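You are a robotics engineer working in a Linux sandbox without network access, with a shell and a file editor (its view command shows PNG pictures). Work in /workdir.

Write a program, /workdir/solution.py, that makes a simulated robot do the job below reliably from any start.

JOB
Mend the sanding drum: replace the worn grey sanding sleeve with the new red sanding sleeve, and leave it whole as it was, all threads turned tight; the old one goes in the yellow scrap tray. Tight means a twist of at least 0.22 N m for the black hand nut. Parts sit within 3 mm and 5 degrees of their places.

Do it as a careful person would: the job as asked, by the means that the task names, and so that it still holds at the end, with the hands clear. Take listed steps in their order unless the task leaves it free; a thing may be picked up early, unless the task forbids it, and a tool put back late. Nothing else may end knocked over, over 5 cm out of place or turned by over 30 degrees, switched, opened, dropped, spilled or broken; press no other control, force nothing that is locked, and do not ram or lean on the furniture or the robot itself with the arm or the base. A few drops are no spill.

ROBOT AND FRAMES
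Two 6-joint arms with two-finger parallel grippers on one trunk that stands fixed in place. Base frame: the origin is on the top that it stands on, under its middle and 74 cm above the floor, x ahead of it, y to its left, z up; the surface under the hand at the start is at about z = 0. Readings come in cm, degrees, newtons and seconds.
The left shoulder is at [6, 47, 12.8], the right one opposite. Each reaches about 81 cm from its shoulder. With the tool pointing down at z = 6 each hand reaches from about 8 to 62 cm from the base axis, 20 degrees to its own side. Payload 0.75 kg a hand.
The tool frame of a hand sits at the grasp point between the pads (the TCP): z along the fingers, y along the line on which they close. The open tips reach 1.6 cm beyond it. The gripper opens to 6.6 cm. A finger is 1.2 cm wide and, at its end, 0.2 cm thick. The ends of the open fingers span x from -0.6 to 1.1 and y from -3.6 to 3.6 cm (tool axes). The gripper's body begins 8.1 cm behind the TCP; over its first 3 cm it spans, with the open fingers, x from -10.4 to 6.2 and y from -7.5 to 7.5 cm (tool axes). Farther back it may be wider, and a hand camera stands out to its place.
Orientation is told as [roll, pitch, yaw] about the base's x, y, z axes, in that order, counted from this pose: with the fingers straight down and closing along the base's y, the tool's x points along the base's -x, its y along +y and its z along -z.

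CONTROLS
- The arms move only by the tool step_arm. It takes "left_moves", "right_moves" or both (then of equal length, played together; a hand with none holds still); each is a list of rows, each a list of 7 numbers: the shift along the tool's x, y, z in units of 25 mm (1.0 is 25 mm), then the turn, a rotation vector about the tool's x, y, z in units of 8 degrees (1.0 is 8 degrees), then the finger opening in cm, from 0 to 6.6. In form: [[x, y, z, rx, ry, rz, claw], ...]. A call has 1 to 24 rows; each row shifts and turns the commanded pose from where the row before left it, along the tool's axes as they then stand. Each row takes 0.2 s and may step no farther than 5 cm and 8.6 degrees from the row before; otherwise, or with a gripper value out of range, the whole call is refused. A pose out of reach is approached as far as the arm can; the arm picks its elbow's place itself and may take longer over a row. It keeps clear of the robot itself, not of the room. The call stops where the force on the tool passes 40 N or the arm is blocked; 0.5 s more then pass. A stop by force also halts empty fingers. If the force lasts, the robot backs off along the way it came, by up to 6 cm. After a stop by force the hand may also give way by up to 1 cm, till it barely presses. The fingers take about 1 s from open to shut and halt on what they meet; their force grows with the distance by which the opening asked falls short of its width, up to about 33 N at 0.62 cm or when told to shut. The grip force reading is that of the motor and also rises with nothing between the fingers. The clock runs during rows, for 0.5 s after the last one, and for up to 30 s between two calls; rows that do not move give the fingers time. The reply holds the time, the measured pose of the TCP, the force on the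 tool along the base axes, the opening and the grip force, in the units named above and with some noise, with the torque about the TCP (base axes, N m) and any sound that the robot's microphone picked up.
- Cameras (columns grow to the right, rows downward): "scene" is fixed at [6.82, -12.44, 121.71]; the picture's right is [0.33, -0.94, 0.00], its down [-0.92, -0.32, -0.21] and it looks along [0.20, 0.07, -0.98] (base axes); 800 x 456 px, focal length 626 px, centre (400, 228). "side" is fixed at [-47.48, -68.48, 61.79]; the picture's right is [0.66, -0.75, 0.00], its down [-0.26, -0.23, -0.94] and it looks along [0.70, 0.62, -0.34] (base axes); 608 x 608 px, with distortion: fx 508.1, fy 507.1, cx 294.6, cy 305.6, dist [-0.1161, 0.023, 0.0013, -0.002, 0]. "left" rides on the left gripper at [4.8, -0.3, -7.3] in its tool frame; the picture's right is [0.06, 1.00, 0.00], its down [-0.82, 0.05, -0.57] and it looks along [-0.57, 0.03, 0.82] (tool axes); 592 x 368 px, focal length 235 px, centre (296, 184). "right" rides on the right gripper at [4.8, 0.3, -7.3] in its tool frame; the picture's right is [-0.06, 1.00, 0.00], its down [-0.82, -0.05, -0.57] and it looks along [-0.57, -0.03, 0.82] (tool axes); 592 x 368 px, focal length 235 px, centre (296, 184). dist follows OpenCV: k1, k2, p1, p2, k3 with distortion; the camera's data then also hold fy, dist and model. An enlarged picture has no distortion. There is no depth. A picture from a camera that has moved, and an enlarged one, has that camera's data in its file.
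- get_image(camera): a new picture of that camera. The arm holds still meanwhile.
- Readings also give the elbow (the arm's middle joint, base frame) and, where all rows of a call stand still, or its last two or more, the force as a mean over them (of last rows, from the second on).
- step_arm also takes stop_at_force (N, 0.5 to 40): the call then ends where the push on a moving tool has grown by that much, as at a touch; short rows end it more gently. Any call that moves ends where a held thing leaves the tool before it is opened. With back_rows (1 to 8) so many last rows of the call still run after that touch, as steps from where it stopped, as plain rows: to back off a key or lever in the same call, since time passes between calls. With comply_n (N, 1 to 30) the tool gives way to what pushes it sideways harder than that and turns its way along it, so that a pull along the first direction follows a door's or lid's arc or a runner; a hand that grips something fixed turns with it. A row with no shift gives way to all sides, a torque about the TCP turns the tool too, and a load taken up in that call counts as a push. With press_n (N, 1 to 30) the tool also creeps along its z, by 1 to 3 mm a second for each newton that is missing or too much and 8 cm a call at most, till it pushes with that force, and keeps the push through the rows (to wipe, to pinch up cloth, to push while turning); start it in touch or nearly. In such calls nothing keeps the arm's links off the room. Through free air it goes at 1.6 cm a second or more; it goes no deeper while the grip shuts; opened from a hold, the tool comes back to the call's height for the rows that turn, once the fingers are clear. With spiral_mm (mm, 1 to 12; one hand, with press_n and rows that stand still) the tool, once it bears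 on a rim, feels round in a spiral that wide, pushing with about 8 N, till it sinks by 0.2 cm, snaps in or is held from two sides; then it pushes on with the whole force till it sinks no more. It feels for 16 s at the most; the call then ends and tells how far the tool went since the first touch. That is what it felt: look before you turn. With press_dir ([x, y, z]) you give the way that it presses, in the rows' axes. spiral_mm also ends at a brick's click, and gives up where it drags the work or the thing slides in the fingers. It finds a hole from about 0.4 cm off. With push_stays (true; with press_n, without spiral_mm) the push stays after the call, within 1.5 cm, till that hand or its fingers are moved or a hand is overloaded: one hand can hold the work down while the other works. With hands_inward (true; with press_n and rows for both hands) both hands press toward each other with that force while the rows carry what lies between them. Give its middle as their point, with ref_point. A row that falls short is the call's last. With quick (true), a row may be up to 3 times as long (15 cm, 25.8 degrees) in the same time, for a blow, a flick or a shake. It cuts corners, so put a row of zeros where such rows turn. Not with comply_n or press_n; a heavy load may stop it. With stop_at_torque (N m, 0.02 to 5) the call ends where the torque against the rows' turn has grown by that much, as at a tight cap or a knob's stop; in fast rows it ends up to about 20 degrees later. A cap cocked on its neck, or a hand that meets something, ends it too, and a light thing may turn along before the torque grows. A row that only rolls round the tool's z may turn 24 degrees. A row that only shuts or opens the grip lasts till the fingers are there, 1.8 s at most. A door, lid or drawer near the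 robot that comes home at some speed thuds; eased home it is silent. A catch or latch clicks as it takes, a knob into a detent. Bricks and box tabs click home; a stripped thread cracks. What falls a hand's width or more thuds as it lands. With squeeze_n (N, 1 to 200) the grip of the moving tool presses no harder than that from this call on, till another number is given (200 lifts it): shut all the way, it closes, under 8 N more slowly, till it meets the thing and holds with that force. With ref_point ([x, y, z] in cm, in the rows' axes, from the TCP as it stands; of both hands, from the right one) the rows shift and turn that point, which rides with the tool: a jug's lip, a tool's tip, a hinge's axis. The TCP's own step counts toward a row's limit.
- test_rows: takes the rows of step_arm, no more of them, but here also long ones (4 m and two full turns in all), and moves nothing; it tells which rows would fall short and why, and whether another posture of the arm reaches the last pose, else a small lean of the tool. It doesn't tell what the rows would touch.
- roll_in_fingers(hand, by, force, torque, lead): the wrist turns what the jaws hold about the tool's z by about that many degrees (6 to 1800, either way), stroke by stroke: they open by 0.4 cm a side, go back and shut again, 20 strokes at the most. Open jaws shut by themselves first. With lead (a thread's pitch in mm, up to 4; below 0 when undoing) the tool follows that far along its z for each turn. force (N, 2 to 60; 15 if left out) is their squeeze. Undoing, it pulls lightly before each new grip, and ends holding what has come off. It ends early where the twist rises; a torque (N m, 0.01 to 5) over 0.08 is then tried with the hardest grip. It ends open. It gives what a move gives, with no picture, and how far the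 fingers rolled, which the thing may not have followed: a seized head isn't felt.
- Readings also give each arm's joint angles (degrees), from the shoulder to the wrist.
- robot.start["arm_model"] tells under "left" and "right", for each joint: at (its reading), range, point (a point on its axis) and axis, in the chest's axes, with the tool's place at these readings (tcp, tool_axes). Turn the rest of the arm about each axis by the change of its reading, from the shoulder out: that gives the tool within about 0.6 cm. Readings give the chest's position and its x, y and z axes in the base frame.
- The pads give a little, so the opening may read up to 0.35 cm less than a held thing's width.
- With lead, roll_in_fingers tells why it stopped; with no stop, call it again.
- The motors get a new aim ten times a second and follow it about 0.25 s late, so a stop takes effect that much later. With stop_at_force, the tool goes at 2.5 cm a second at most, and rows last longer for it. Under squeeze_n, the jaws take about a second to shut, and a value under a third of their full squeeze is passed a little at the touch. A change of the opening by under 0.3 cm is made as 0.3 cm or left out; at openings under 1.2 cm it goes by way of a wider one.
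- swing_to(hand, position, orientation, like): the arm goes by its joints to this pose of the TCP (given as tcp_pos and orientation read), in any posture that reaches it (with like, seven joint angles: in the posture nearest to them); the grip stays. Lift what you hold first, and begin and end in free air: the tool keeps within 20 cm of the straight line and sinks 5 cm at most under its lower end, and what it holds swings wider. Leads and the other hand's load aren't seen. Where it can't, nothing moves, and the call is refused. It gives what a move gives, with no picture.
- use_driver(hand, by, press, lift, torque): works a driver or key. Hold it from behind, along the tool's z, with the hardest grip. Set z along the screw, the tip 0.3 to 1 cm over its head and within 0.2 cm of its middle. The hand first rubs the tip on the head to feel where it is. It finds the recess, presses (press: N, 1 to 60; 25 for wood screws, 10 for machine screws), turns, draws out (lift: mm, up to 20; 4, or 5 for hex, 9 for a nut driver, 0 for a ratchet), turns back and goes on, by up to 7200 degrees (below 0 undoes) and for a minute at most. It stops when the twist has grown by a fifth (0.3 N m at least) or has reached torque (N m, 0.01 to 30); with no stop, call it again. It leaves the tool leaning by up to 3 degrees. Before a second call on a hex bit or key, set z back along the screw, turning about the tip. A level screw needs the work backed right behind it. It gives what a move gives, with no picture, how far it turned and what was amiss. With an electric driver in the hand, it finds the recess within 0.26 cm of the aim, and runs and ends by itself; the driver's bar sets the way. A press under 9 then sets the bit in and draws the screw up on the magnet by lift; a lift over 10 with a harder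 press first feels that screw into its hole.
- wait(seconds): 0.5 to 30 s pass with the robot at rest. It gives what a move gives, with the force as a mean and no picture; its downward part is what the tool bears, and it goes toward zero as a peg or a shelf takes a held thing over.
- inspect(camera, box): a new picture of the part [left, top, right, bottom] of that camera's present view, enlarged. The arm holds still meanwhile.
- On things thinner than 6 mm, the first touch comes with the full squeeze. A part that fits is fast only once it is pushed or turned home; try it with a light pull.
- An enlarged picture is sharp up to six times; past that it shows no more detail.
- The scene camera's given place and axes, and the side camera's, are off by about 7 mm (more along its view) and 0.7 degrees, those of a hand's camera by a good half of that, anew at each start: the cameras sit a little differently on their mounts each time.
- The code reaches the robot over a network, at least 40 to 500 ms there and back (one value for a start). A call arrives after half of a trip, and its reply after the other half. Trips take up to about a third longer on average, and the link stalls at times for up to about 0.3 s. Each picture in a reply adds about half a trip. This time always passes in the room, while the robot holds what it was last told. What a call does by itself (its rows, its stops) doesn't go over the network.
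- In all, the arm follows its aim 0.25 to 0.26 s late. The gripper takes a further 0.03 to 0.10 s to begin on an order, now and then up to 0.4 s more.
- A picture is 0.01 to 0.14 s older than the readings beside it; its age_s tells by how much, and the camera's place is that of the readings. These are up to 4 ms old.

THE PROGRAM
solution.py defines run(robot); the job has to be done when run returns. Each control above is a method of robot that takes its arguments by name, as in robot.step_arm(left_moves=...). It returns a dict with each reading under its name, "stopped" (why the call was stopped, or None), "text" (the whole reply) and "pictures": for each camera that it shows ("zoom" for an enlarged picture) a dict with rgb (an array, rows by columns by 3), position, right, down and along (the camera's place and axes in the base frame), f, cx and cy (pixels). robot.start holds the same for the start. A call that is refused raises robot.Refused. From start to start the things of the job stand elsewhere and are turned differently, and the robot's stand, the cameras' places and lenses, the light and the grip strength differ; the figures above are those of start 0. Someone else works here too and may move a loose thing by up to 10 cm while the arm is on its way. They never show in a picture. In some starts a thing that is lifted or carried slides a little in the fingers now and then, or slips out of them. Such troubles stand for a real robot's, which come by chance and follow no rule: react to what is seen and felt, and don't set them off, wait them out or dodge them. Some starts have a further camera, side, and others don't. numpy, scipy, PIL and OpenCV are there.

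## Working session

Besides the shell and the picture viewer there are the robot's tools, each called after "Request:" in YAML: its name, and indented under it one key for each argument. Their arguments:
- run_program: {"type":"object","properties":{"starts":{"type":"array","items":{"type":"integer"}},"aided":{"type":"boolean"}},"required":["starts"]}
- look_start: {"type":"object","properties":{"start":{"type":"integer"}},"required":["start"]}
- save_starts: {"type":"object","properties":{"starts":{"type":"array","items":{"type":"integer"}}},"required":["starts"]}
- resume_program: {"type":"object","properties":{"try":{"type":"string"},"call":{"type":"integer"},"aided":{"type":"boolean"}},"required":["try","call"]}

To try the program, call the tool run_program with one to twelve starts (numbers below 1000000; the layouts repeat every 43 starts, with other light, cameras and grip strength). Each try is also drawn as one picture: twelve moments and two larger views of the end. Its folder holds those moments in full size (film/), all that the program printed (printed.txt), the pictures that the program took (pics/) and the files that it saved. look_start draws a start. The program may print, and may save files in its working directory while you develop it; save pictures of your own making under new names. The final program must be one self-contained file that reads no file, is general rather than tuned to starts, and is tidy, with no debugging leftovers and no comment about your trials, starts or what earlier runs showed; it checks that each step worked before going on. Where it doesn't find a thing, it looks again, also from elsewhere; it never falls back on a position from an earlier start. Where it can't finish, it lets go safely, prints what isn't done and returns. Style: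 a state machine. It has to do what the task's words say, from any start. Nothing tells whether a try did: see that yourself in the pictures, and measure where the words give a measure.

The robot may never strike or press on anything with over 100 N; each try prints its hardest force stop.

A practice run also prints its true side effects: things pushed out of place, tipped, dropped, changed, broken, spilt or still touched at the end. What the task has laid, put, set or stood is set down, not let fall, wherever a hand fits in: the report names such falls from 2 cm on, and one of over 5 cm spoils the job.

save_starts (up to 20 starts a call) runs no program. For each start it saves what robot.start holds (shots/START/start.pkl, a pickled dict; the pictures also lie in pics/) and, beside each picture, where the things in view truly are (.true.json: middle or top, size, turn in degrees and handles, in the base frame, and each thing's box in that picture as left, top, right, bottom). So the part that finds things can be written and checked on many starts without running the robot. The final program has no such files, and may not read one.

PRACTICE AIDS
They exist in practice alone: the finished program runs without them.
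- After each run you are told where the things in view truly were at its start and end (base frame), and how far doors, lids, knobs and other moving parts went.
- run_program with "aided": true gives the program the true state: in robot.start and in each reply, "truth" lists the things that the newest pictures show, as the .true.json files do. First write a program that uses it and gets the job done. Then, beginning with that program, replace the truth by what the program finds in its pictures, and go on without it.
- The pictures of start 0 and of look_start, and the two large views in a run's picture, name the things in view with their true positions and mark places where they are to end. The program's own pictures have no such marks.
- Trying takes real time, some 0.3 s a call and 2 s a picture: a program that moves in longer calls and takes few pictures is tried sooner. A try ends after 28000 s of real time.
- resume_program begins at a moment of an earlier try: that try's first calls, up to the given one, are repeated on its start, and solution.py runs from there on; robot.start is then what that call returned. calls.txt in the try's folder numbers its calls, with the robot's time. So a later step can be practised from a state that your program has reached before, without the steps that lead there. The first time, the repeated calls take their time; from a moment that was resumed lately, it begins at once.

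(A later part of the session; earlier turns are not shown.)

```bash
cd /workdir && for d in runs/040_start*; do echo $d; grep "^# \(yaw\|stroke\)" $d/trace.txt | tail -4 | cut -c1-200; done; ls runs | tail -50 | tr '\n' ' '; ls src; ls runs/040_start147
```

```text
runs/040_start147
# stroke None -159.06476622810618 [0.47, -0.16, 0.04]
# stroke stopped in row 8 (left hand): the torque grew by the amount asked; the commanded pose is now the measured one -107.60677682103604 [0.16, 0.17, -0.25]
# yaw before 152.0
# yaw after -155.0
runs/040_start156
# stroke None -159.8372254522578 [0.59, -0.22, 0.07]
# stroke stopped in row 10 (left hand): the torque grew by the amount asked; the commanded pose is now the measured one -119.20009811186705 [0.42, 0.34, -0.18]
# yaw before 102.0
# yaw after 155.0
runs/040_start202
# stroke None -159.04096420993713 [-0.2, -0.22, 0.04]
# stroke stopped in row 10 (left hand): the torque grew by the amount asked; the commanded pose is now the measured one -121.1087190546544 [-0.25, 0.0, -0.38]
# yaw before 140.0
# yaw after -167.0
runs/040_start204
# stroke None -159.61880260068872 [0.3, -0.19, 0.05]
# stroke stopped in row 6 (left hand): the torque grew by the amount asked; the commanded pose is now the measured one -106.0403633724417 [0.16, 0.15, -0.33]
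# yaw before 135.0
# yaw after -172.0
runs/040_start210
# stroke None -159.37081507653934 [0.34, -0.11, 0.03]
# stroke stopped in row 9 (left hand): the torque grew by the amount asked; the commanded pose is now the measured one -117.93663887100463 [0.16, 0.07, -0.29]
# yaw before 143.0
# yaw after -165.0
runs/040_start211
# stroke None -159.0672802874708 [0.12, 0.02, 0.06]
# stroke stopped in row 10 (left hand): the torque grew by the amount asked; the commanded pose is now the measured one -120.14472632313183 [-0.35, -0.14, -0.24]
# yaw before 135.0
# yaw after -173.0
runs/040_start212
# stroke None -159.33485660844406 [0.43, 0.01, 0.05]
# stroke stopped in row 9 (left hand): the torque grew by the amount asked; the commanded pose is now the measured one -121.56010983422748 [0.38, 0.27, -0.3]
# yaw before 145.0
# yaw after -164.0
runs/040_start213
# stroke None -159.32680276367293 [0.19, -0.03, 0.08]
# stroke stopped in row 9 (left hand): the torque grew by the amount asked; the commanded pose is now the measured one -119.49081439158985 [0.16, 0.12, -0.27]
# yaw before 140.0
# yaw after -167.0
029_start148 029_start149 029_start150 029_start151 030_start150 030_start152 030_start153 030_start154 031_start155 031_start156 031_start157 031_start158 031_start159 031_start160 031_start161 031_start162 031_start163 031_start164 031_start165 031_start166 032_start200 032_start201 032_start202 032_start203 032_start204 032_start205 032_start206 032_start207 032_start208 032_start40 032_start41 032_start42 033_start153 033_start201 033_start202 033_start204 034_start202 035_start202 036_start204 037_start202 038_start202 039_start202 040_start147 040_start156 040_start202 040_start204 040_start210 040_start211 040_start212 040_start213 dev.py
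dev_aim.py
dev_drop.py
dev_find.py
dev_flange.py
dev_perch.py
dev_rim.py
dev_tight.py
p10_base.py
p20_vision.py
p25_search.py
p28_parts.py
p30_arm.py
p40_job.py
calls.txt
film
film.png
pics
printed.txt
solution.py
trace.txt
views.pkl
```

```bash
cd /workdir && cat src/p30_arm.py; cat src/dev.py
```

```text
# ---------------------------------------------------------------- the arm

class Chain:
    """The left arm's kinematics, from the robot's own model."""

    def __init__(self, start):
        model = start["arm_model"]["left"]
        self.used = [i for i, axis in enumerate(model["axis"]) if np.linalg.norm(axis) > 0.5]
        chest = pose(start["chest position"], np.transpose(start["chest axes"]))
        self.home = np.radians(model["at"])[self.used]
        self.limits = np.radians(model["range"])[self.used]
        self.points = carry(chest, model["point"])[self.used]
        self.axes = unit(np.array(model["axis"])[self.used] @ chest[:3, :3].T)
        tool_axes = Rotation.from_matrix(np.transpose(model["tool_axes"])).as_matrix()
        self.tool = chest @ pose(model["tcp"], tool_axes)
        self.shoulder = self.points[1]

    def forward(self, q):
        """The tool's pose and the Jacobian at these joint angles."""
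        T, axes, points = np.eye(4), [], []
        for axis, point, R in zip(self.axes, self.points, turn(self.axes * (q - self.home)[:, None])):
            axes.append(T[:3, :3] @ axis)
            points.append(carry(T, point))
            T = T @ pose(point - R @ point, R)
        T = T @ self.tool
        return T, np.c_[np.cross(axes, T[:3, 3] - np.array(points)), axes].T

    def solve(self, T, q):
        """The joint angles near q that put the tool at T, or None."""
        for _ in range(40):
            now, J = self.forward(q)
            miss = np.r_[T[:3, 3] - now[:3, 3], rotvec_of(T[:3, :3] @ now[:3, :3].T)]
            step = np.linalg.lstsq(J, miss, rcond=None)[0]
            q = q + step / max(1, np.abs(step).max() / 0.3)
            if np.abs(miss).max() < 1e-4:
                return q
        return None


class Arm:
    """Moves the left hand to true poses, allowing for joint offsets, sag and friction.

    goal is the pose wanted, and lead is what the joints must be told beyond it to get there.
    """

    def __init__(self, robot):
        self.robot = robot
        self.chain = Chain(robot.start)
        self.offsets, self.shift = np.zeros(6), np.zeros(3)
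        self.claw = OPEN
        self.drag = {1: [], -1: []}
        self.take(robot.start)
        self.anchor()
        self.first = {name: View(robot.start["pictures"][name]) for name in ("left", "scene")}
        self.told_mount = inverse(self.chain.forward(self.q)[0]) @ self.first["left"].camera
        self.mount = self.fingers_mount = self.told_mount

    def take(self, reply):
        """Note the readings of a reply."""
        self.reply = reply
        axes = turned("xyz", *reply["left_orientation"]) @ DOWN
        rough = np.radians(reply["left_joint angles"])[self.chain.used]
        fine = self.chain.solve(pose(reply["left_tcp_pos"], axes), rough)
        self.q = rough if fine is None else fine
        self.width = reply["left_grip_width"]
        self.force = np.array(reply.get("left_mean force", reply["left_ft_force"]))

    def anchor(self):
        """Go on from where the hand is, after a call that moved the command by itself."""
        self.command = self.q
        self.lead = np.zeros(6)
        self.goal = self.tool()

    def tool(self, q=None):
        """The tool's true pose."""
        return shifted(self.chain.forward((self.q if q is None else q) + self.offsets)[0], self.shift)

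    def height(self):
        return self.tool()[2, 3]

    def bearing(self, place):
        """The direction from the shoulder to a place, in degrees."""
        return np.degrees(np.arctan2(*(np.asarray(place)[:2] - self.chain.shoulder[:2])[::-1]))

    def joints_for(self, T, near):
        q = self.chain.solve(shifted(T, -self.shift), near + self.offsets)
        if q is None:
            raise Trouble("a place is out of the arm's reach")
        return q - self.offsets

    def posture(self, T):
        """The joint angles for a pose, if they leave room at every joint, keep the wrist bent and
        keep the elbow from sticking out to the left beyond the arm's foot."""
        waist = self.bearing(T[:3, 3])
        roll = (np.degrees(np.arctan2(-T[0, 1], T[1, 1])) - waist + 180) % 360 - 180
        q = self.chain.solve(shifted(T, -self.shift), np.radians([-waist, 15, 70, 0, 95, roll]))
        room = np.radians([5, 5, 24, 30, 5, 15])
        low, high = self.chain.limits.T
        if q is None or np.any((q - self.offsets < low + room) | (q - self.offsets > high - room)):
            return None
        if q[4] < np.radians(22) or UPPER_ARM * np.sin(q[1]) * np.sin(np.radians(waist)) > FOOT:
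            return None
        return q - self.offsets

    def overhead(self, T, z, lean=0.0):
        """The pose T raised to the height z, with its tips leaning out by about lean degrees."""
        across = turn(UP * np.radians(self.bearing(T[:3, 3])))[:, 1]
        straight = Rotation.align_vectors([-UP], [T[:3, 2]])[0].as_matrix() @ T[:3, :3]
        for more in (0, 8, -8, 16, -16, 24, -24, 32, -32, 40, 50):
            raised = pose([T[0, 3], T[1, 3], z], turn(-across * np.radians(lean + more)) @ straight)
            if self.posture(raised) is not None:
                return raised
        raise Trouble("a place is out of the arm's reach")

    def send(self, commands, **options):
        """Run the command through these joint angles. Returns why it stopped, or None."""
        for first in range(0, len(commands), 24):
            rows, before = [], self.chain.forward(self.command)[0]
            for q in commands[first:first + 24]:
                after = self.chain.forward(q)[0]
                step = twist_of(inverse(before) @ after)
                rows.append([float(v) for v in (*step[:3] / 2.5, *np.degrees(step[3:]) / 8, self.claw)])
                before, self.command = after, q
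            self.take(self.robot.step_arm(left_moves=rows, **options))
            stop = self.reply["stopped"] or ("out of reach" in self.reply["text"] and "out of reach")
            if stop:
                self.anchor()
                return stop
        return None

    def run(self, commands, **options):
        stop = self.send(commands, **options)
        if stop:
            raise Trouble(f"the arm stopped: {stop}")

    def move(self, goal, step=2.0, rest=2):
        """Go to a pose in a straight line."""
        q, start = self.command - self.lead, self.goal
        way, spin = goal[:3, 3] - start[:3, 3], rotvec_of(start[:3, :3].T @ goal[:3, :3])
        count = int(max(np.linalg.norm(way) / step, np.degrees(np.linalg.norm(spin)) / 7)) + 1
        commands = []
        for k in np.arange(1, count + 1) / count:
            q = self.joints_for(pose(start[:3, 3] + k * way, start[:3, :3] @ turn(k * spin)), q)
            commands.append(q + self.lead)
        self.goal = goal
        self.run(commands + commands[-1:] * rest)
        if abs(way[2]) > 3:
            self.drag[int(np.sign(way[2]))].append(-np.sign(way[2]) * self.force[2])

    def swing(self, goal):
        """Go to a pose by the joints."""
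        start, end = self.command - self.lead, self.posture(goal)
        if end is None:
            raise Trouble("a place is out of the arm's reach")
        count = int(np.degrees(np.abs(end - start) @ [1.6, 1.6, 1.4, 1, 1, 1]) / 7.5) + 1
        self.goal = goal
        self.run([start + (end - start) * min(1, k / count) + self.lead for k in range(1, count + 3)])

    def travel(self, goal, level):
        """Go to a pose, with the TCP no lower than level on the way across."""
        if self.height() < level:
            self.move(self.overhead(self.goal, level + 1))
        if goal[2, 3] >= level + 1:
            self.swing(goal)
        else:
            self.swing(self.overhead(goal, level + 1))
            self.settle(0.4, 2.0)
            self.move(goal)

    def settle(self, within=0.05, height_within=0.15, tries=8):
        """Feed the error back until the hand stands at its goal."""
        aim = self.joints_for(self.goal, self.q)
        for attempt in range(tries):
            miss = self.tool()[:3, 3] - self.goal[:3, 3]
            tilt = angle_between(self.tool()[:3, 2], self.goal[:3, 2])
            ease = 1 + attempt / 6
            if np.hypot(*miss[:2]) < within * ease and abs(miss[2]) < height_within * ease \
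                    and tilt < max(0.5, 4 * within) * ease:
                break
            gain = 0.9 if attempt == 0 else np.array([0.7, 0.9, 0.6, 0.7, 0.6, 0.7])
            self.lead = np.clip(self.lead + gain * (aim - self.q), -0.07, 0.07)
            self.run([aim + self.lead] * 2)
            if self.force[2] > 15:
                raise Trouble("the hand rests on something")

    def creep(self, z, push=6.0, step=0.25, point=(0, 0, 0)):
        """Go up or down to the height z in small steps, keeping a point of the tool on its line.

        Returns False where the force passes the joints' own friction by push before that.
        """
        way = 1 if z > self.height() else -1
        limit = push + np.median(self.drag[way] or [6.0])
        for _ in range(int((abs(z - self.height()) + 4) / step)):
            left = way * (z - self.height())
            if left < 0.06:
                break
            miss = (carry(self.goal, point) - carry(self.tool(), point)) * [1, 1, 0]
            spin = rotvec_of(self.goal[:3, :3] @ self.tool()[:3, :3].T)
            miss -= np.cross(spin, self.goal[:3, :3] @ point) * [1, 1, 0]
            mend = np.r_[0.5 * miss + UP * way * np.clip(left, 0.12, step), 0.5 * spin]
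            self.run([self.command + np.linalg.solve(self.chain.forward(self.q + self.offsets)[1], mend)] * 3)
            self.goal = at_height(self.goal, self.height())
            self.lead = self.command - self.joints_for(self.goal, self.q)
            trace("creep", f"{self.height():.2f}/{self.force[2]:.0f}/{10 * np.linalg.norm(miss):.1f}")  # DEV
            if -way * self.force[2] > limit:
                break
        return way * (z - self.height()) < 0.06

    def wiggle(self, size=0.5):
        """Spiral sideways and come back, bearing lightly on what the hand has met."""
        J = self.chain.forward(self.q + self.offsets)[1]
        relief = np.clip((self.force[2] - 9) / 35, 0, 0.2)
        middle = self.command + np.linalg.solve(J, [0, 0, relief, 0, 0, 0])
        shifts = [size * k * np.r_[np.cos(18 * k), np.sin(18 * k), 0, 0, 0, 0]
                  for k in np.linspace(0.3, 1, 21)]
        self.run([middle + np.linalg.solve(J, shift) for shift in shifts] + [middle] * 3)

    def relax(self, point, lead):
        """Accept where a point of the tool has been guided to, and stop bearing on its guide:
        go back to the lead that the joints needed in free air."""
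        self.goal = shifted(self.goal, carry(self.tool(), point) - carry(self.goal, point))
        self.lead = lead
        self.move(self.goal, rest=1)

    def roll(self, angle, rise=0.0, rate=20.0, **options):
        """Turn the last joint to this angle. Returns why it stopped, or None."""
        start = self.command - self.lead
        end = self.joints_for(shifted(self.goal, UP * rise), start)
        end[5] = np.radians(angle)
        count = int(np.degrees(abs(end[5] - start[5])) / rate) + 1
        self.goal = self.tool(end)
        return self.send([start + (end - start) * min(1, k / count) + self.lead
                          for k in range(1, count + 3)], **options)

    def grip(self, claw, squeeze=200):
        """Move the fingers, a second time if something stopped them. Returns their opening."""
        self.claw = claw
        if self.send([self.command] * 3, squeeze_n=squeeze):
            self.run([self.command] * 3)
        return self.width

    def look(self, at=None, span=12.0, camera="left"):
        """A picture with its camera's true pose: all of it, or span cm round a point."""
        whole = self.first[camera]
        if at is None:
            picture = self.robot.get_image(camera=camera)["pictures"][camera]
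        else:
            size = np.array(whole.rgb.shape[1::-1])
            inside = carry(inverse(self.tool() @ self.mount if camera == "left" else whole.camera), at)
            box = size / np.clip(size[1] * np.linalg.norm(inside) / (whole.f * span), 1, 5)
            corner = np.clip(whole.pixels(inside) - box / 2, 0, size - box)
            picture = self.robot.inspect(
                camera=camera, box=[int(v) for v in (*corner, *(corner + box))])["pictures"]["zoom"]
        view = View(picture)
        if camera == "left":
            q = self.chain.solve(view.camera @ inverse(self.told_mount), self.q)
            view.q = self.q = self.q if q is None else q
            view.tool = self.tool()
            view.camera = view.tool @ self.mount
            for side in (-1, 1):
                view.hide(carry(view.tool, finger_corners(self.width, side)), 0.008)
        return view

    def find_fingers(self):
        """Correct the camera's mount by where the finger tips show in its pictures.

        The brightest of several backgrounds sets them off best.
        """
        images = []
        for angle in (-90, 90, -40, 0):
            self.roll(angle)
            view = self.look(carry(self.tool(), [0, 0, 0.5]), 7)
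            images.append(view.image)
        view.image = np.max(images, 0)
        view.hidden[:] = 0
        T, share = fit_fingers(view, self.width)
        trace("fingers", share)  # DEV
        if share < 0.65:
            raise Trouble("the hand's camera doesn't show the fingers clearly")
        self.mount = self.fingers_mount = inverse(T) @ view.camera

    def calibrate(self, sightings, near):
        """Fit the joints' offsets and the camera's mount to sightings (joints, pose in the camera)
        of the drum, which stands near this place. Returns the drum's pose and how many agree."""
        def misses(x):
            self.offsets, self.shift = x[:6], UP * x[6]
            self.mount = self.fingers_mount @ twist(x[7:13])
            out = []
            for q, seen in sightings:
                miss = twist_of(inverse(drum(x) @ top) @ self.tool(q) @ self.mount @ seen @ top)
                out += [miss[:3] / 0.04, np.degrees(miss[3:]) / 0.15]
            tips = carry(self.mount @ inverse(self.fingers_mount), UP) - UP
            return np.concatenate(out + [np.degrees(x[:6]) / [1, 0.7, 1, 3, 3, 3], x[6:7] / 0.6, tips / 0.03,
                                         np.degrees(x[10:14]) / [0.4, 0.4, 0.4, 3], x[14:] / 3])

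        def drum(x):
            return pose(near + [x[14], x[15], 0], turn(UP * x[13]))

        top = pose(UP * FLANGE_SEAT)
        x = np.zeros(16)
        for loss in ("soft_l1", "cauchy"):
            x = least_squares(misses, x, loss=loss, f_scale=1.5, x_scale="jac").x
        errors = np.sqrt(np.mean(misses(x)[:6 * len(sightings)].reshape(-1, 6) ** 2, 1))
        trace("errors", errors)  # DEV
        self.goal = self.tool(self.command - self.lead)
        return drum(x), np.sum(errors < 1.8)



# ---- dev only
import pickle, sys, traceback, os, time
NAMES = {'nut': 'nut', 'flange': 'flange', 'worn sleeve': 'grey', 'new sleeve': 'red'}
class Spy:
    def __init__(s, robot):
        s.r = robot; s.start = robot.start; s.Refused = robot.Refused; s.n = 0; s.f = open('trace.txt', 'w'); s.truth = {}; s.k = 0
        s.note_truth(robot.start)
    def note_truth(s, r):
        for t in r.get('truth') or []:
            if 'centre' in t: s.truth[t['name']] = dict(t, n=s.n)
    def __getattr__(s, name):
        def call(**k):
            r = getattr(s.r, name)(**k); s.n += 1; s.note_truth(r)
            o = {a: b for a, b in k.items() if not a.endswith('moves')}
            if 'left_tcp_pos' in r:
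                extra = [l for l in r['text'].split('\n') if not l.startswith(('left_', 'right_', 'chest', 't:', 'left joints allow'))]
                s.say(f"{s.n} {name} n{len(k.get('left_moves', []))} {o or ''} t{r['t']} {r['left_tcp_pos']} {r['left_orientation']} F{r['left_ft_force']} Mz{r['left_moment'][2]} w{r['left_grip_width']} g{r['left_gripper_force']} {extra or ''}")
            else: s.say(f"{s.n} {name} {o}")
            return r
        return call
    def say(s, *a): print(*a, file=s.f, flush=True)
    def where(s, name):
        for k, t in s.truth.items():
            if name in k: return t
        return {'centre': None, 'tilt': None, 'n': -1}
np.set_printoptions(precision=2, suppress=True, linewidth=200)
def overlay(view, T, outline):
    im = view.rgb.copy(); rows, px, n = lay_over(view, inverse(view.camera) @ T, outline)
    for a, ok in zip(px, view.usable(px)):
        if np.abs(a).max() < 5000: cv2.circle(im, tuple(np.round(a * 16).astype(int)), 14, (0, 255, 0) if ok else (255, 0, 255), -1, cv2.LINE_AA, 4)
    return im
SPY = None
def spy_on(robot):
    global SPY
    SPY = Spy(robot); return SPY
def trace(*a):
    if SPY: SPY.say('#', *a)
def keep(tag, view, **more):
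    if SPY: pickle.dump(dict(tag=tag, n=SPY.n, jpg=cv2.imencode('.png', view.rgb)[1], f=view.f, centre=view.centre, camera=view.camera, tool=getattr(view, 'tool', None), hidden=cv2.imencode('.png', view.hidden)[1], truth=SPY.truth, **more), open('views.pkl', 'ab'))
def compare(tag, part, T, view):
    if not SPY: return
    t = SPY.where(NAMES[part.name]); keep(tag, view, part=part.name, T=T)
    trace(tag, part.name, part.middle(T), angle_between(T[:3, 2], UP).round(0), '| true', t['centre'], t['tilt'], '' if t['n'] == SPY.n else 'old')
_look = Arm.look
def look(self, at=None, *a, **k):
    v = _look(self, at, *a, **k)
    if at is None: keep('wide', v)
    return v
Arm.look = look
```

```bash
cd /workdir && for d in runs/03[3-9]_start*; do echo "== $d"; grep "^# \(twists\|undo\|yaw\|more\|tight\|sweep\|probe\)" $d/trace.txt 2>/dev/null| cut -c1-330; done; for d in runs/040_start147 runs/040_start212; do tail -5 $d/printed.txt; grep -n "^# twists" $d/trace.txt | cut -c1-30; done
```

```text
== runs/033_start153
# twists 0.07 [0.3  0.62] 17.333461013585318
# yaw before 132.0
# undo [-0.41 -0.58 -0.49 -0.37 -0.19 -0.27 -0.15 -0.18 -0.18 -0.07 -0.11 -0.06 -0.05 -0.05 -0.06 -0.07 -0.05 -0.07 -0.05 -0.04 -0.03 -0.06 -0.08 -0.06 -0.03 -0.06 -0.04 -0.05 -0.05 -0.04]
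# undo q [-20. -18. -14. -11.  -7.  -5.  -1.   2.   5.   8.  11.  14.  18.  21.  23.  26.  30.  33.  36.  39.  41.  44.  47.  50.  54.  56.  59.  63.  65.  69.]
# yaw after -140.0
== runs/033_start201
# twists 0.08 [0.17 0.39 0.45] 15.416971624734177
# yaw before 137.0
# undo [-0.36 -0.32 -0.29 -0.13 -0.13 -0.09 -0.09 -0.06 -0.06 -0.06 -0.05 -0.03 -0.03 -0.03 -0.03 -0.05 -0.09 -0.08 -0.03 -0.11 -0.08 -0.14 -0.07 -0.07 -0.08 -0.09 -0.11 -0.08 -0.06 -0.07]
# undo q [-20. -17. -13. -10.  -7.  -3.  -1.   3.   5.   9.  11.  15.  17.  21.  24.  26.  30.  32.  36.  38.  41.  44.  47.  50.  54.  56.  60.  62.  66.  68.]
# yaw after -134.0
== runs/033_start202
# twists 0.08 [0.15 0.35 0.39 0.44] 12.22281274603547
# yaw before 152.0
# undo [-0.35 -0.04 -0.33 -0.06 -0.16 -0.08 -0.09 -0.13 -0.11 -0.05 -0.09 -0.02 -0.09 -0.07 -0.08 -0.03 -0.04 -0.1  -0.06 -0.05 -0.04 -0.06 -0.07 -0.04 -0.08 -0.11 -0.06 -0.07 -0.05 -0.05]
# undo q [-20. -16. -14. -10.  -7.  -4.  -1.   2.   5.   8.  11.  14.  17.  20.  23.  26.  29.  32.  35.  38.  41.  44.  47.  51.  53.  56.  59.  62.  65.  68.]
# yaw after -119.0
== runs/033_start204
# twists 0.04 [0.21 0.41 0.51] 13.383929795742679
# yaw before 153.0
# undo [-0.1  -0.12 -0.07 -0.18 -0.18 -0.15 -0.12 -0.14 -0.12 -0.08 -0.06 -0.11  0.01 -0.06 -0.04 -0.04 -0.03 -0.03 -0.05 -0.11 -0.08 -0.08 -0.07 -0.06 -0.06 -0.01 -0.07 -0.09 -0.04 -0.1 ]
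# undo q [-19. -16. -12. -10.  -7.  -4.  -1.   2.   6.   8.  12.  14.  18.  20.  24.  26.  30.  33.  36.  38.  42.  44.  48.  50.  53.  57.  59.  62.  66.  68.]
# yaw after -118.0
== runs/034_start202
== runs/035_start202
== runs/036_start204
== runs/037_start202
== runs/038_start202
== runs/039_start202
The nut holds against 0.48 N m.
The drum has its new sleeve, the nut is tight and the old sleeve is in the tray.
659:# twists 0.08 [0.   0.06 0
The nut holds against 0.44 N m.
The drum has its new sleeve, the nut is tight and the old sleeve is in the tray.
641:# twists 0.07 [0.   0.16 0
```

```bash
cd /workdir && for d in runs/03[4-9]_start*; do echo "== $d"; grep "^#" $d/trace.txt | tail -8 | cut -c1-420; tail -4 $d/printed.txt | cut -c1-420; done
```

```text
== runs/034_start202
[152.0]
deg -1 12:34 12:4 12:-25 12:-33 13:-39 14:-45 15:-52 16:-50 17:-43 18:-45 19:-39 20:-39 21:-31 22:-36 24:-24 24:-33 25:-25 26:-26 28:-21 29:-19 30:-26 31:-23 32:-18 32:-25 34:-8 35:-12 36:-5 37:-17 38:-5 39:-15 40:-11 41:-18 42:-9 43:-2 44:-6 45:-10 46:0 47:-3 48:-7 50:-4 w 3.84 yaw [-170.0]
deg 1 49:5 48:6 47:8 46:5 45:5 44:2 43:1 42:12 41:3 40:6 39:4 38:5 37:7 36:6 35:11 34:4 33:8 32:15 31:11 30:10 29:12 28:15 28:12 26:9 25:10 25:31 24:29 23:34 23:40 21:41 20:41 19:22 18:13 16:16 16:14 14:14 13:16 12:18 11:14 10:16 10:13 9:14 8:17 8:40 7:53 6:67 5:69 5:70 4:79 3:77 2:82 1:83 0:84 -1:95 -2:91 -3:92 -4:90 -5:82 -6:76 -7:82 -8:73 -10:75 -12:18 -12:49 -12:73 -13:71 -14:70 -16:68 -16:68 -18:60 -19:55 -20:59
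deg -1 -57:57 -57:30 -57:14 -57:-12 -56:-13 -55:-23 -55:-44 -55:-61 -54:-66 -53:-66 -52:-75 -51:-78 -51:-81 -50:-84 -49:-80 -48:-91 -47:-92 -46:-96 -44:-82 -44:-81 -42:-72 -41:-78 -40:-75 -39:-72 -38:-71 -37:-68 -36:-65 -34:-59 -34:-59 -33:-61 -32:-64 -31:-66 -30:-73 -29:-76 -28:-79 -27:-80 -26:-82 -26:-85 -25:-86 -24:-88 -23:-92 -22:-87 -21:-83 -19:-80 -18:-84 -18:-83 -16:-79 -15:-76 -14:-77 -13:-74 -12:-69 -11:-72 
== runs/035_start202
deg -2 12/152:10 12/152:-45 14/154:-51 16/156:-38 18/159:-41 20/161:-34 22/163:-33 24/165:-38 26/167:-25 29/169:-21 31/171:-27 33/173:-23 35/175:-26 37/177:-18 39/179:-16 41/181:-15 43/183:-11 45/186:-5 47/188:-10 49/190:-5
deg 1 49/189:2 48/188:2 48/188:4 46/187:8 46/186:7 45/185:9 43/183:14 42/183:17 41/182:13 41/181:16 39/180:14 39/179:18 37/178:21 37/177:20 36/176:21 35/175:19 34/174:17 33/173:25 32/172:20 31/171:25 30/170:26 29/169:22 28/168:30 27/167:23 26/166:23 25/165:33 24/164:31 23/164:37 22/162:40 21/162:40 20/161:40 20/160:38 19/159:31 18/158:46 17/157:49 16/156:50 15/155:49 14/155:60 13/154:57 12/153:59 11/152:61 9/150:37 8
deg -1.5 -0/145:34 -1/144:7 -1/145:-37 0/145:-63 2/145:-67 3/146:-70 4/147:-70 6/148:-65 8/150:-63 9/151:-59 11/153:-51 13/155:-48 15/157:-25 16/158:-44 18/160:-37 19/161:-32 21/163:-32 22/164:-32 24/166:-30 25/167:-31 27/169:-14 29/171:-26 31/172:-22 32/174:-24 33/175:-13 35/177:-21 37/179:-15 38/180:-17 40/182:-8 41/183:-6 42/184:-17 44/186:-7 46/188:-5 47/189:-8 49/191:-10 50/192:-8
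deg 3 48/190:9 45/187:11 42/184:11 40/182:15 37/179:15 34/175:20 31/173:20 28/170:22 25/167:33 22/164:37 20/161:38 17/158:46 14/156:52 11/153:61 9/151:70 6/148:79 3/147:83 0/145:88
== runs/036_start204
deg -2 13/153:11 13/153:-33 15/155:-53 16/156:-55 19/159:-46 21/161:-42 23/163:-39 25/165:-35 27/167:-35 30/169:-27 32/172:-26 34/174:-16 36/176:-7 38/178:-17 40/180:-14 42/182:-6 44/184:-13 46/186:-8 48/188:-11 50/190:-8
deg 1 50/190:7 49/189:9 48/188:6 47/187:7 46/186:13 46/185:17 45/184:13 43/183:13 42/182:10 41/181:11 40/180:10 40/179:12 38/178:11 38/177:9 36/176:9 35/175:5 34/174:13 34/173:11 32/172:15 31/171:14 31/170:13 30/170:24 29/168:16 28/167:12 27/167:29 27/166:34 26/165:36 25/164:41 24/163:32 22/162:42 22/161:36 20/160:21 19/159:32 19/158:46 18/158:54 17/157:48 16/156:55 15/155:64 14/154:49 14/153:49 13/153:71 12/152:70 1
deg -1.5 6/148:45 6/148:11 6/148:-25 7/148:-54 8/148:-49 9/149:-61 11/149:-65 12/150:-65 14/152:-65 15/153:-58 17/155:-38 19/157:-42 20/158:-34 22/160:-39 24/162:-23 26/164:-11 28/165:-16 29/167:-13 31/169:-13 32/170:-8 34/172:-8 35/173:-21 37/175:-12 38/176:-9 40/178:-12 41/179:-19 43/181:-12 45/182:-6 46/184:-10 48/185:-9 49/187:-7 50/188:-7 52/190:-7 54/191:-8 55/192:-6 56/194:-6
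deg 3 54/192:3 52/189:8 49/186:13 46/183:15 43/181:14 40/178:17 37/175:22 34/172:28 31/169:31 28/166:32 26/164:40 23/161:48 20/158:54 17/155:57 15/153:70 12/150:64 9/149:78 6/147:73 3/147:76 0/147:73 -3/146:69 -6/146:60
== runs/037_start202
deg -3 17/128:15 18/128:-45 22/132:-19 24/132:-56 26/133:-73 29/135:-70 33/139:-54 36/142:-52 39/145:-43 42/148:-32 45/151:-31 49/155:-28 52/158:-24 55/161:-21 58/164:-22 61/167:-11 64/170:-13 67/173:-5 70/176:-8 74/180:-7 76/183:-7 80/186:-4 82/188:-7 86/191:-7 88/195:-10 92/198:-12 95/201:0 98/204:-7 100/206:-9 104/210:-4 106/213:-3 109/216:-4 113/219:-3 116/222:-7 119/225:-5 122/228:-5 125/231:-6 128/234:-6 131/23
[('new red s', -147.0, 0, [4.6, 12.1]), ('aluminium', -98.0, 0, [12.1, 13.3]), ('black han', -105.0, 0, [13.3, 16.6]), ('worn grey', -76.0, 0, [0.4, 7.9]), ('yellow sc', -110.0, 0, [0.0, 3.5]), ('turned ch', -90.0, 0, [0.0, 5.5]), ('cork back', -90.0, 0, [0.0, 3.1])]
deg 2 148/254:10 145/251:6 144/249:10 142/248:7 139/245:5 138/244:13 135/241:3 134/240:8 131/237:7 129/235:6 127/233:5 125/231:6 124/229:9 122/227:6 120/225:9 118/224:7 116/221:5 113/219:5 111/217:6 110/215:8 108/214:7 106/211:6 104/209:3 102/208:8 100/205:0 98/204:8 96/201:10 94/199:11 92/198:4 89/195:8 87/193:6 86/191:3 84/189:7 82/187:10 80/185:3 78/184:6 75/181:5 74/180:3 72/178:7 70/175:8 68/174:10 66/172:11 64/
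[('new red s', -147.0, 0, [4.6, 12.1]), ('aluminium', -98.0, 0, [12.1, 13.3]), ('black han', 133.0, 0, [13.3, 16.6]), ('worn grey', -76.0, 0, [0.4, 7.9]), ('yellow sc', -110.0, 0, [0.0, 3.5]), ('turned ch', -90.0, 0, [0.0, 5.5]), ('cork back', -90.0, 0, [0.0, 3.1])]
== runs/038_start202
deg -2 -44/64:13 -44/64:-34 -42/66:-34 -39/68:-22 -37/71:-24 -35/72:-28 -33/75:-25 -31/76:-23 -29/78:-26 -27/81:-14 -25/83:-22 -23/85:-22 -21/86:-19 -19/89:-24 -17/90:-31 -15/92:-26 -13/94:-21 -11/96:-24 -9/98:-26 -7/100:-22 -5/103:-26 -3/105:-20 -1/107:-17 1/109:-14 3/111:-18 5/113:-18 8/115:-11 10/117:-12 11/119:-8 13/121:-6 15/123:-10 16/123:-50 17/124:-63 20/125:-64 21/126:-59 23/128:-62 25/129:-75 27/131:-67 29/
[('new red s', -145.0, 0, [4.6, 12.1]), ('aluminium', -96.0, 0, [12.1, 13.3]), ('black han', 177.0, 0, [13.3, 16.6]), ('worn grey', -76.0, 0, [0.4, 7.9]), ('yellow sc', -110.0, 0, [0.0, 3.5]), ('turned ch', -90.0, 0, [0.0, 5.5]), ('cork back', -90.0, 0, [0.0, 3.1])]
deg 2 73/176:5 71/174:9 69/172:7 66/170:5 65/168:4 63/166:12 61/165:18 59/162:11 56/160:13 55/158:13 53/156:17 51/155:14 49/152:17 46/150:6 45/148:14 43/147:26 41/145:15 40/144:45 38/142:52 36/140:33 33/137:27 32/136:45 29/133:23 28/133:66 27/133:68 25/132:75 23/131:80 22/131:83 20/130:88
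[('new red s', -146.0, 0, [4.6, 12.1]), ('aluminium', -96.0, 0, [12.1, 13.3]), ('black han', 130.0, 0, [13.3, 16.6]), ('worn grey', -76.0, 0, [0.4, 7.9]), ('yellow sc', -110.0, 0, [0.0, 3.5]), ('turned ch', -90.0, 0, [0.0, 5.5]), ('cork back', -90.0, 0, [0.0, 3.1])]
== runs/039_start202
270.0
deg -2 271:-5[z15.0] 274:-10 275:-10 277:-8 280:-9 281:-8 284:-9 285:-11 287:-2 289:-11 292:-9 293:-2 295:-7 298:-4 299:-4 301:-6 303:-10 306:-1 307:-3 309:-6 311:-5 313:-4 315:-2 317:-5 319:-6 321:-7 324:-9 325:-11 327:-4 329:-6 331:-9 333:-5 335:-3 337:-8 340:-3 341:-6 343:-2 345:-6 347:-11 350:-4 352:-7 353:-8 356:-7 357:-4 359:-4 1:-7 3:-7 5:-2 7:-6 10:0 q -60.0 [('new red s', 111.0), ('aluminium', -90.0), ('worn
deg 3 7:8[z15.0] 4:10 1:7 359:9 356:13 353:11 349:10 347:8 344:9 341:7 338:4 335:7 332:6 329:3 326:3 323:6 320:5 317:6 314:5 311:7 308:8 305:4 302:5 299:9 296:3 293:7 291:7 287:6 284:4 281:7 279:5 275:8 273:10 270:13 267:20[z14.9] 264:11 261:6 258:9 255:18 252:24 250:37 247:36 244:46 241:35 239:52 238:54 236:62 235:68 233:50 230:62 228:77 227:82 221:11 218:14 215:18 212:13 209:14 206:20 205:14 205:5 205:10 205:9 204:grep: runs/034_start202/trace.txt: No such file or directory
grep: runs/035_start202/trace.txt: No such file or directory
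grep: runs/036_start204/trace.txt: No such file or directory
grep: runs/037_start202/trace.txt: No such file or directory
grep: runs/038_start202/trace.txt: No such file or directory
grep: runs/039_start202/trace.txt: No such file or directory
```

```bash
cd /workdir && sed -n '630,715p' runs/040_start212/trace.txt | cut -c1-170
```

```text
414 step_arm n10  t786.8 [30.9, 15.3, 16.14] [-1.2, 3.1, -29.2] F[1.4, -1.2, 1.1] Mz-0.04 w5.45 g0.0 
415 step_arm n3 {'squeeze_n': 200} t788.3 [30.88, 15.28, 16.13] [-1.3, 3.1, -29.0] F[0.7, -1.5, 1.4] Mz0.01 w3.85 g28.6 
416 step_arm n3  t789.7 [30.88, 15.28, 16.14] [-1.3, 3.1, -29.2] F[0.0, -2.0, -0.4] Mz0.23 w3.85 g28.7 
417 step_arm n3  t791.0 [30.88, 15.28, 16.14] [-1.4, 3.1, -29.9] F[0.1, -1.3, -0.1] Mz0.35 w3.85 g29.2 
418 step_arm n3  t792.4 [30.88, 15.28, 16.14] [-1.5, 3.0, -31.1] F[0.6, -1.0, -0.7] Mz0.38 w3.85 g28.5 
419 step_arm n3  t793.8 [30.88, 15.28, 16.14] [-1.6, 3.0, -32.3] F[-0.5, -1.7, -0.7] Mz0.37 w3.85 g28.7 
420 step_arm n3  t795.1 [30.88, 15.28, 16.14] [-1.6, 3.0, -33.4] F[-0.2, -1.4, -0.2] Mz0.38 w3.85 g28.9 
421 step_arm n3  t796.5 [30.85, 15.28, 16.13] [-1.7, 3.0, -34.3] F[-3.3, 4.0, 0.5] Mz0.45 w3.85 g29.0 
422 step_arm n3  t797.8 [30.85, 15.28, 16.13] [-1.8, 3.0, -35.3] F[-2.7, 2.9, 0.0] Mz0.46 w3.85 g29.3 
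423 step_arm n3  t799.2 [30.85, 15.28, 16.13] [-1.9, 3.0, -36.6] F[-4.1, 3.5, -0.7] Mz0.49 w3.85 g28.6 
424 step_arm n3  t800.5 [30.85, 15.28, 16.13] [-1.9, 3.0, -37.5] F[-1.4, 1.2, -1.0] Mz0.53 w3.85 g28.7 
# twists 0.07 [0.   0.16 0.28 0.31 0.3  0.31 0.38 0.39 0.42 0.46] 12.822351581791665
425 step_arm n3 {'squeeze_n': 200} t802.3 [30.86, 15.29, 16.14] [-1.9, 2.9, -39.4] F[-2.0, 1.8, -2.5] Mz0.06 w6.55 g0.0 
426 step_arm n8  t804.7 [30.91, 15.2, 20.32] [-1.7, 3.8, -39.9] F[0.9, 1.3, -5.3] Mz0.05 w6.55 g0.0 
# state inspect_work
427 step_arm n3  t806.0 [30.93, 15.16, 20.65] [-1.7, 3.7, -40.0] F[-0.4, 1.0, -4.9] Mz0.02 w6.55 g0.1 
428 step_arm n7  t808.2 [28.41, 18.25, 21.23] [-2.2, 3.6, -47.8] F[6.7, -7.5, 3.9] Mz0.02 w6.55 g0.1 
429 inspect {'camera': 'left', 'box': [126, 79, 441, 275]}
# on drum 0.98 nut [31.96 15.11 14.94] 0.0 | true [30.8, 14.7, 14.9] 0 
430 step_arm n15  t812.6 [28.43, 38.08, 28.8] [-2.4, 20.1, -17.9] F[8.7, -4.1, 2.6] Mz0.01 w6.55 g0.0 
431 get_image {'camera': 'left'}
432 step_arm n8  t815.5 [28.78, 39.98, 28.74] [-2.9, 7.1, -12.8] F[7.2, -3.3, 6.0] Mz-0.03 w6.55 g0.0 
433 get_image {'camera': 'left'}
434 step_arm n8  t818.5 [23.62, 31.03, 29.04] [-2.3, 6.3, -37.7] F[-2.0, 4.7, -3.8] Mz0.0 w6.55 g0.0 
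435 get_image {'camera': 'left'}
# tray 0.2820335 [20.8 29.6  0. ] [19.7, 29.2, 1.8]
436 step_arm n9  t821.6 [20.82, 28.14, 29.23] [-1.9, 19.2, -47.5] F[-4.3, 6.0, -6.4] Mz0.02 w6.55 g0.0 
437 get_image {'camera': 'left'}
438 step_arm n5  t823.8 [20.93, 27.78, 29.73] [-2.2, 2.9, -47.2] F[4.8, -5.3, 5.0] Mz0.0 w6.55 g0.0 
439 step_arm n11  t826.7 [28.0, 18.71, 22.22] [-2.2, 2.3, -47.7] F[-4.6, 6.8, -2.3] Mz0.0 w6.55 g0.1 
440 inspect {'camera': 'left', 'box': [137, 83, 430, 265]}
# on drum 1.00 nut [31.95 15.11 14.96] 0.0 | true [30.8, 14.7, 14.9] 0 
# yaw before 145.0
441 step_arm n6  t829.3 [30.53, 15.43, 21.71] [-2.2, 1.8, -47.9] F[-7.0, 6.6, -4.5] Mz0.03 w6.55 g0.0 
442 step_arm n4  t830.9 [30.69, 15.28, 19.97] [-2.2, 1.6, -47.8] F[0.5, 0.0, 3.7] Mz0.01 w6.55 g0.0 
443 step_arm n2  t832.1 [30.9, 15.39, 19.35] [-2.3, 2.1, -49.2] F[1.1, -0.6, 4.1] Mz0.03 w6.55 g0.1 
444 step_arm n7  t834.3 [30.93, 15.36, 16.33] [-2.3, 2.0, -49.1] F[0.7, 0.1, 4.1] Mz0.01 w6.55 g0.0 
445 step_arm n3 {'squeeze_n': 200} t835.9 [30.93, 15.36, 16.28] [-2.3, 2.0, -49.1] F[0.6, -0.9, 3.7] Mz-0.01 w5.35 g0.1 
446 step_arm n4  t837.5 [30.91, 15.34, 16.09] [-3.0, 1.3, -70.1] F[-2.3, 2.0, -0.5] Mz-0.01 w5.35 g0.0 
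447 step_arm n3 {'squeeze_n': 200} t839.0 [30.85, 15.31, 16.07] [-3.2, 1.3, -70.3] F[-3.4, 2.9, 0.3] Mz0.03 w3.83 g28.8 
448 step_arm n3  t840.4 [30.85, 15.31, 16.07] [-3.2, 1.4, -69.8] F[-4.8, 3.6, 0.2] Mz-0.07 w3.83 g29.2 
449 step_arm n3  t841.7 [30.85, 15.31, 16.07] [-3.1, 1.6, -68.2] F[-2.7, 3.3, 7.3] Mz-0.06 w3.83 g28.8 
450 step_arm n3  t843.2 [30.85, 15.31, 16.07] [-3.1, 1.7, -66.9] F[-4.8, 1.8, 0.4] Mz-0.08 w3.83 g28.8 
451 step_arm n3  t844.6 [30.85, 15.3, 16.07] [-3.1, 1.8, -65.3] F[-5.6, 3.9, 0.0] Mz-0.08 w3.83 g28.7 
452 step_arm n3  t846.0 [30.85, 15.3, 16.07] [-3.0, 1.9, -63.9] F[-5.4, 3.1, 6.8] Mz-0.09 w3.83 g28.4 
453 step_arm n3  t847.3 [30.85, 15.3, 16.07] [-3.0, 2.0, -62.5] F[-5.8, 3.7, 0.2] Mz-0.12 w3.83 g28.9 
454 step_arm n3  t848.7 [30.85, 15.3, 16.07] [-2.9, 2.1, -61.1] F[-3.4, 3.0, 1.5] Mz-0.11 w3.83 g29.1 
455 step_arm n3  t850.0 [30.85, 15.3, 16.07] [-2.9, 2.2, -59.5] F[-4.1, 2.5, 1.9] Mz-0.09 w3.83 g29.1 
456 step_arm n3  t851.4 [30.84, 15.3, 16.07] [-2.8, 2.2, -58.1] F[0.9, -2.0, 10.2] Mz-0.11 w3.83 g29.1 
457 step_arm n3  t852.8 [30.84, 15.3, 16.07] [-2.7, 2.2, -56.4] F[-3.3, 3.5, 9.2] Mz-0.08 w3.83 g29.1 
458 step_arm n3  t854.1 [30.84, 15.3, 16.07] [-2.7, 2.3, -54.7] F[-2.9, 2.3, 0.2] Mz-0.09 w3.83 g29.5 
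459 step_arm n3  t855.5 [30.84, 15.3, 16.07] [-2.6, 2.4, -53.3] F[-3.7, 2.6, 4.5] Mz-0.1 w3.83 g28.6 
460 step_arm n3  t856.9 [30.84, 15.3, 16.07] [-2.5, 2.5, -51.8] F[-2.8, 2.0, 5.8] Mz-0.07 w3.83 g28.3 
461 step_arm n3  t858.2 [30.84, 15.29, 16.07] [-2.5, 2.5, -50.6] F[-4.4, 2.9, 3.1] Mz-0.02 w3.83 g29.4 
462 step_arm n3  t859.6 [30.84, 15.29, 16.07] [-2.4, 2.6, -49.0] F[-2.1, 0.8, 4.5] Mz-0.06 w3.83 g28.9 
463 step_arm n3  t861.0 [30.84, 15.29, 16.07] [-2.3, 2.6, -47.3] F[-1.9, 1.6, 4.4] Mz-0.08 w3.83 g29.0 
464 step_arm n3  t862.3 [30.84, 15.29, 16.07] [-2.2, 2.7, -45.7] F[-1.8, 1.3, 4.7] Mz-0.08 w3.83 g29.1 
465 step_arm n3  t863.7 [30.84, 15.29, 16.07] [-2.2, 2.8, -44.7] F[-4.6, 4.2, 0.2] Mz-0.06 w3.83 g29.2 
466 step_arm n3  t865.1 [30.84, 15.29, 16.07] [-2.1, 2.8, -42.9] F[-6.0, 4.3, 0.7] Mz-0.01 w3.83 g28.6 
467 step_arm n3  t866.5 [30.84, 15.28, 16.07] [-2.0, 2.9, -41.3] F[-7.7, 6.2, 1.7] Mz-0.06 w3.83 g28.9 
468 step_arm n3  t867.8 [30.84, 15.28, 16.07] [-1.9, 3.0, -39.8] F[-4.6, 3.7, 1.3] Mz-0.05 w3.83 g29.4 
469 step_arm n3  t869.2 [30.84, 15.28, 16.07] [-1.8, 3.0, -38.3] F[-4.2, 3.5, 3.8] Mz-0.06 w3.83 g28.9 
470 step_arm n3  t870.5 [30.84, 15.28, 16.07] [-1.8, 3.1, -36.9] F[-2.9, 0.2, 3.2] Mz-0.07 w3.83 g29.4 
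471 step_arm n3  t871.9 [30.84, 15.28, 16.07] [-1.7, 3.1, -35.4] F[-1.0, -0.9, 4.3] Mz-0.06 w3.83 g29.4 
472 step_arm n3  t873.3 [30.84, 15.28, 16.07] [-1.6, 3.2, -33.8] F[-2.0, 2.9, 1.6] Mz-0.03 w3.83 g28.7 
473 step_arm n3  t874.6 [30.84, 15.28, 16.07] [-1.5, 3.2, -32.1] F[-3.5, 2.5, 2.3] Mz-0.07 w3.83 g28.8 
474 step_arm n3  t876.0 [30.84, 15.28, 16.07] [-1.5, 3.2, -30.9] F[2.6, -4.9, 11.6] Mz-0.07 w3.83 g28.9 
475 step_arm n3  t877.3 [30.84, 15.28, 16.07] [-1.4, 3.2, -29.5] F[-1.6, -0.2, 3.9] Mz-0.09 w3.83 g28.3 
476 step_arm n3  t878.7 [30.84, 15.28, 16.07] [-1.3, 3.3, -28.1] F[-3.1, -1.1, 3.8] Mz-0.05 w3.83 g29.0 
477 step_arm n3  t880.1 [30.84, 15.28, 16.07] [-1.2, 3.3, -26.7] F[-2.9, -0.1, 2.9] Mz-0.08 w3.83 g28.9 
478 step_arm n3  t881.4 [30.84, 15.27, 16.07] [-1.2, 3.3, -25.2] F[-5.0, 3.8, 1.4] Mz-0.06 w3.83 g28.7 
479 step_arm n3  t882.8 [30.83, 15.27, 16.07] [-1.0, 3.4, -23.4] F[-2.1, 0.7, 1.7] Mz-0.09 w3.83 g29.0 
480 step_arm n3  t884.2 [30.83, 15.26, 16.07] [-1.0, 3.4, -22.0] F[-3.3, 0.8, 3.6] Mz-0.04 w3.83 g29.0 
481 step_arm n3  t885.5 [30.83, 15.26, 16.07] [-0.9, 3.4, -20.5] F[-1.5, -1.3, 2.4] Mz-0.1 w3.83 g28.8 
482 step_arm n3  t886.9 [30.84, 15.27, 16.07] [-0.8, 3.5, -19.1] F[-2.1, 2.9, 4.7] Mz-0.07 w3.83 g29.0 
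483 step_arm n3  t888.2 [30.84, 15.27, 16.07] [-0.7, 3.5, -17.6] F[-0.3, 2.1, 5.6] Mz-0.03 w3.83 g29.0 
# undo 7 6 8 8 9 12 11 9 11 8 9 10 7 2 6 8 8 6 1 6 5 6 7 6 3 7 7 9 5 8 6 9 4 10 7 3
484 step_arm n3 {'squeeze_n': 200} t890.0 [30.86, 15.3, 16.05] [-0.6, 3.5, -16.9] F[-0.8, 0.0, 1.7] Mz0.0 w6.61 g0.1 
485 step_arm n8  t892.3 [31.01, 15.28, 20.12] [-0.2, 4.3, -17.1] F[-2.7, 3.5, -5.4] Mz0.01 w6.61 g0.1 
486 step_arm n3  t893.7 [31.06, 15.3, 20.47] [-0.3, 4.2, -17.0] F[-3.1, 2.5, -4.2] Mz0.04 w6.61 g0.1 
487 step_arm n10  t896.5 [28.64, 18.2, 20.72] [-2.4, 3.8, -49.1] F[6.0, -6.7, 2.5] Mz0.01 w6.61 g0.1 
488 inspect {'camera': 'left', 'box': [119, 78, 445, 280]}
# on drum 1.00 nut [31.97 15.1  14.98] 0.0 | true [30.8, 14.7, 15.0] 0 
# yaw after -164.0
```

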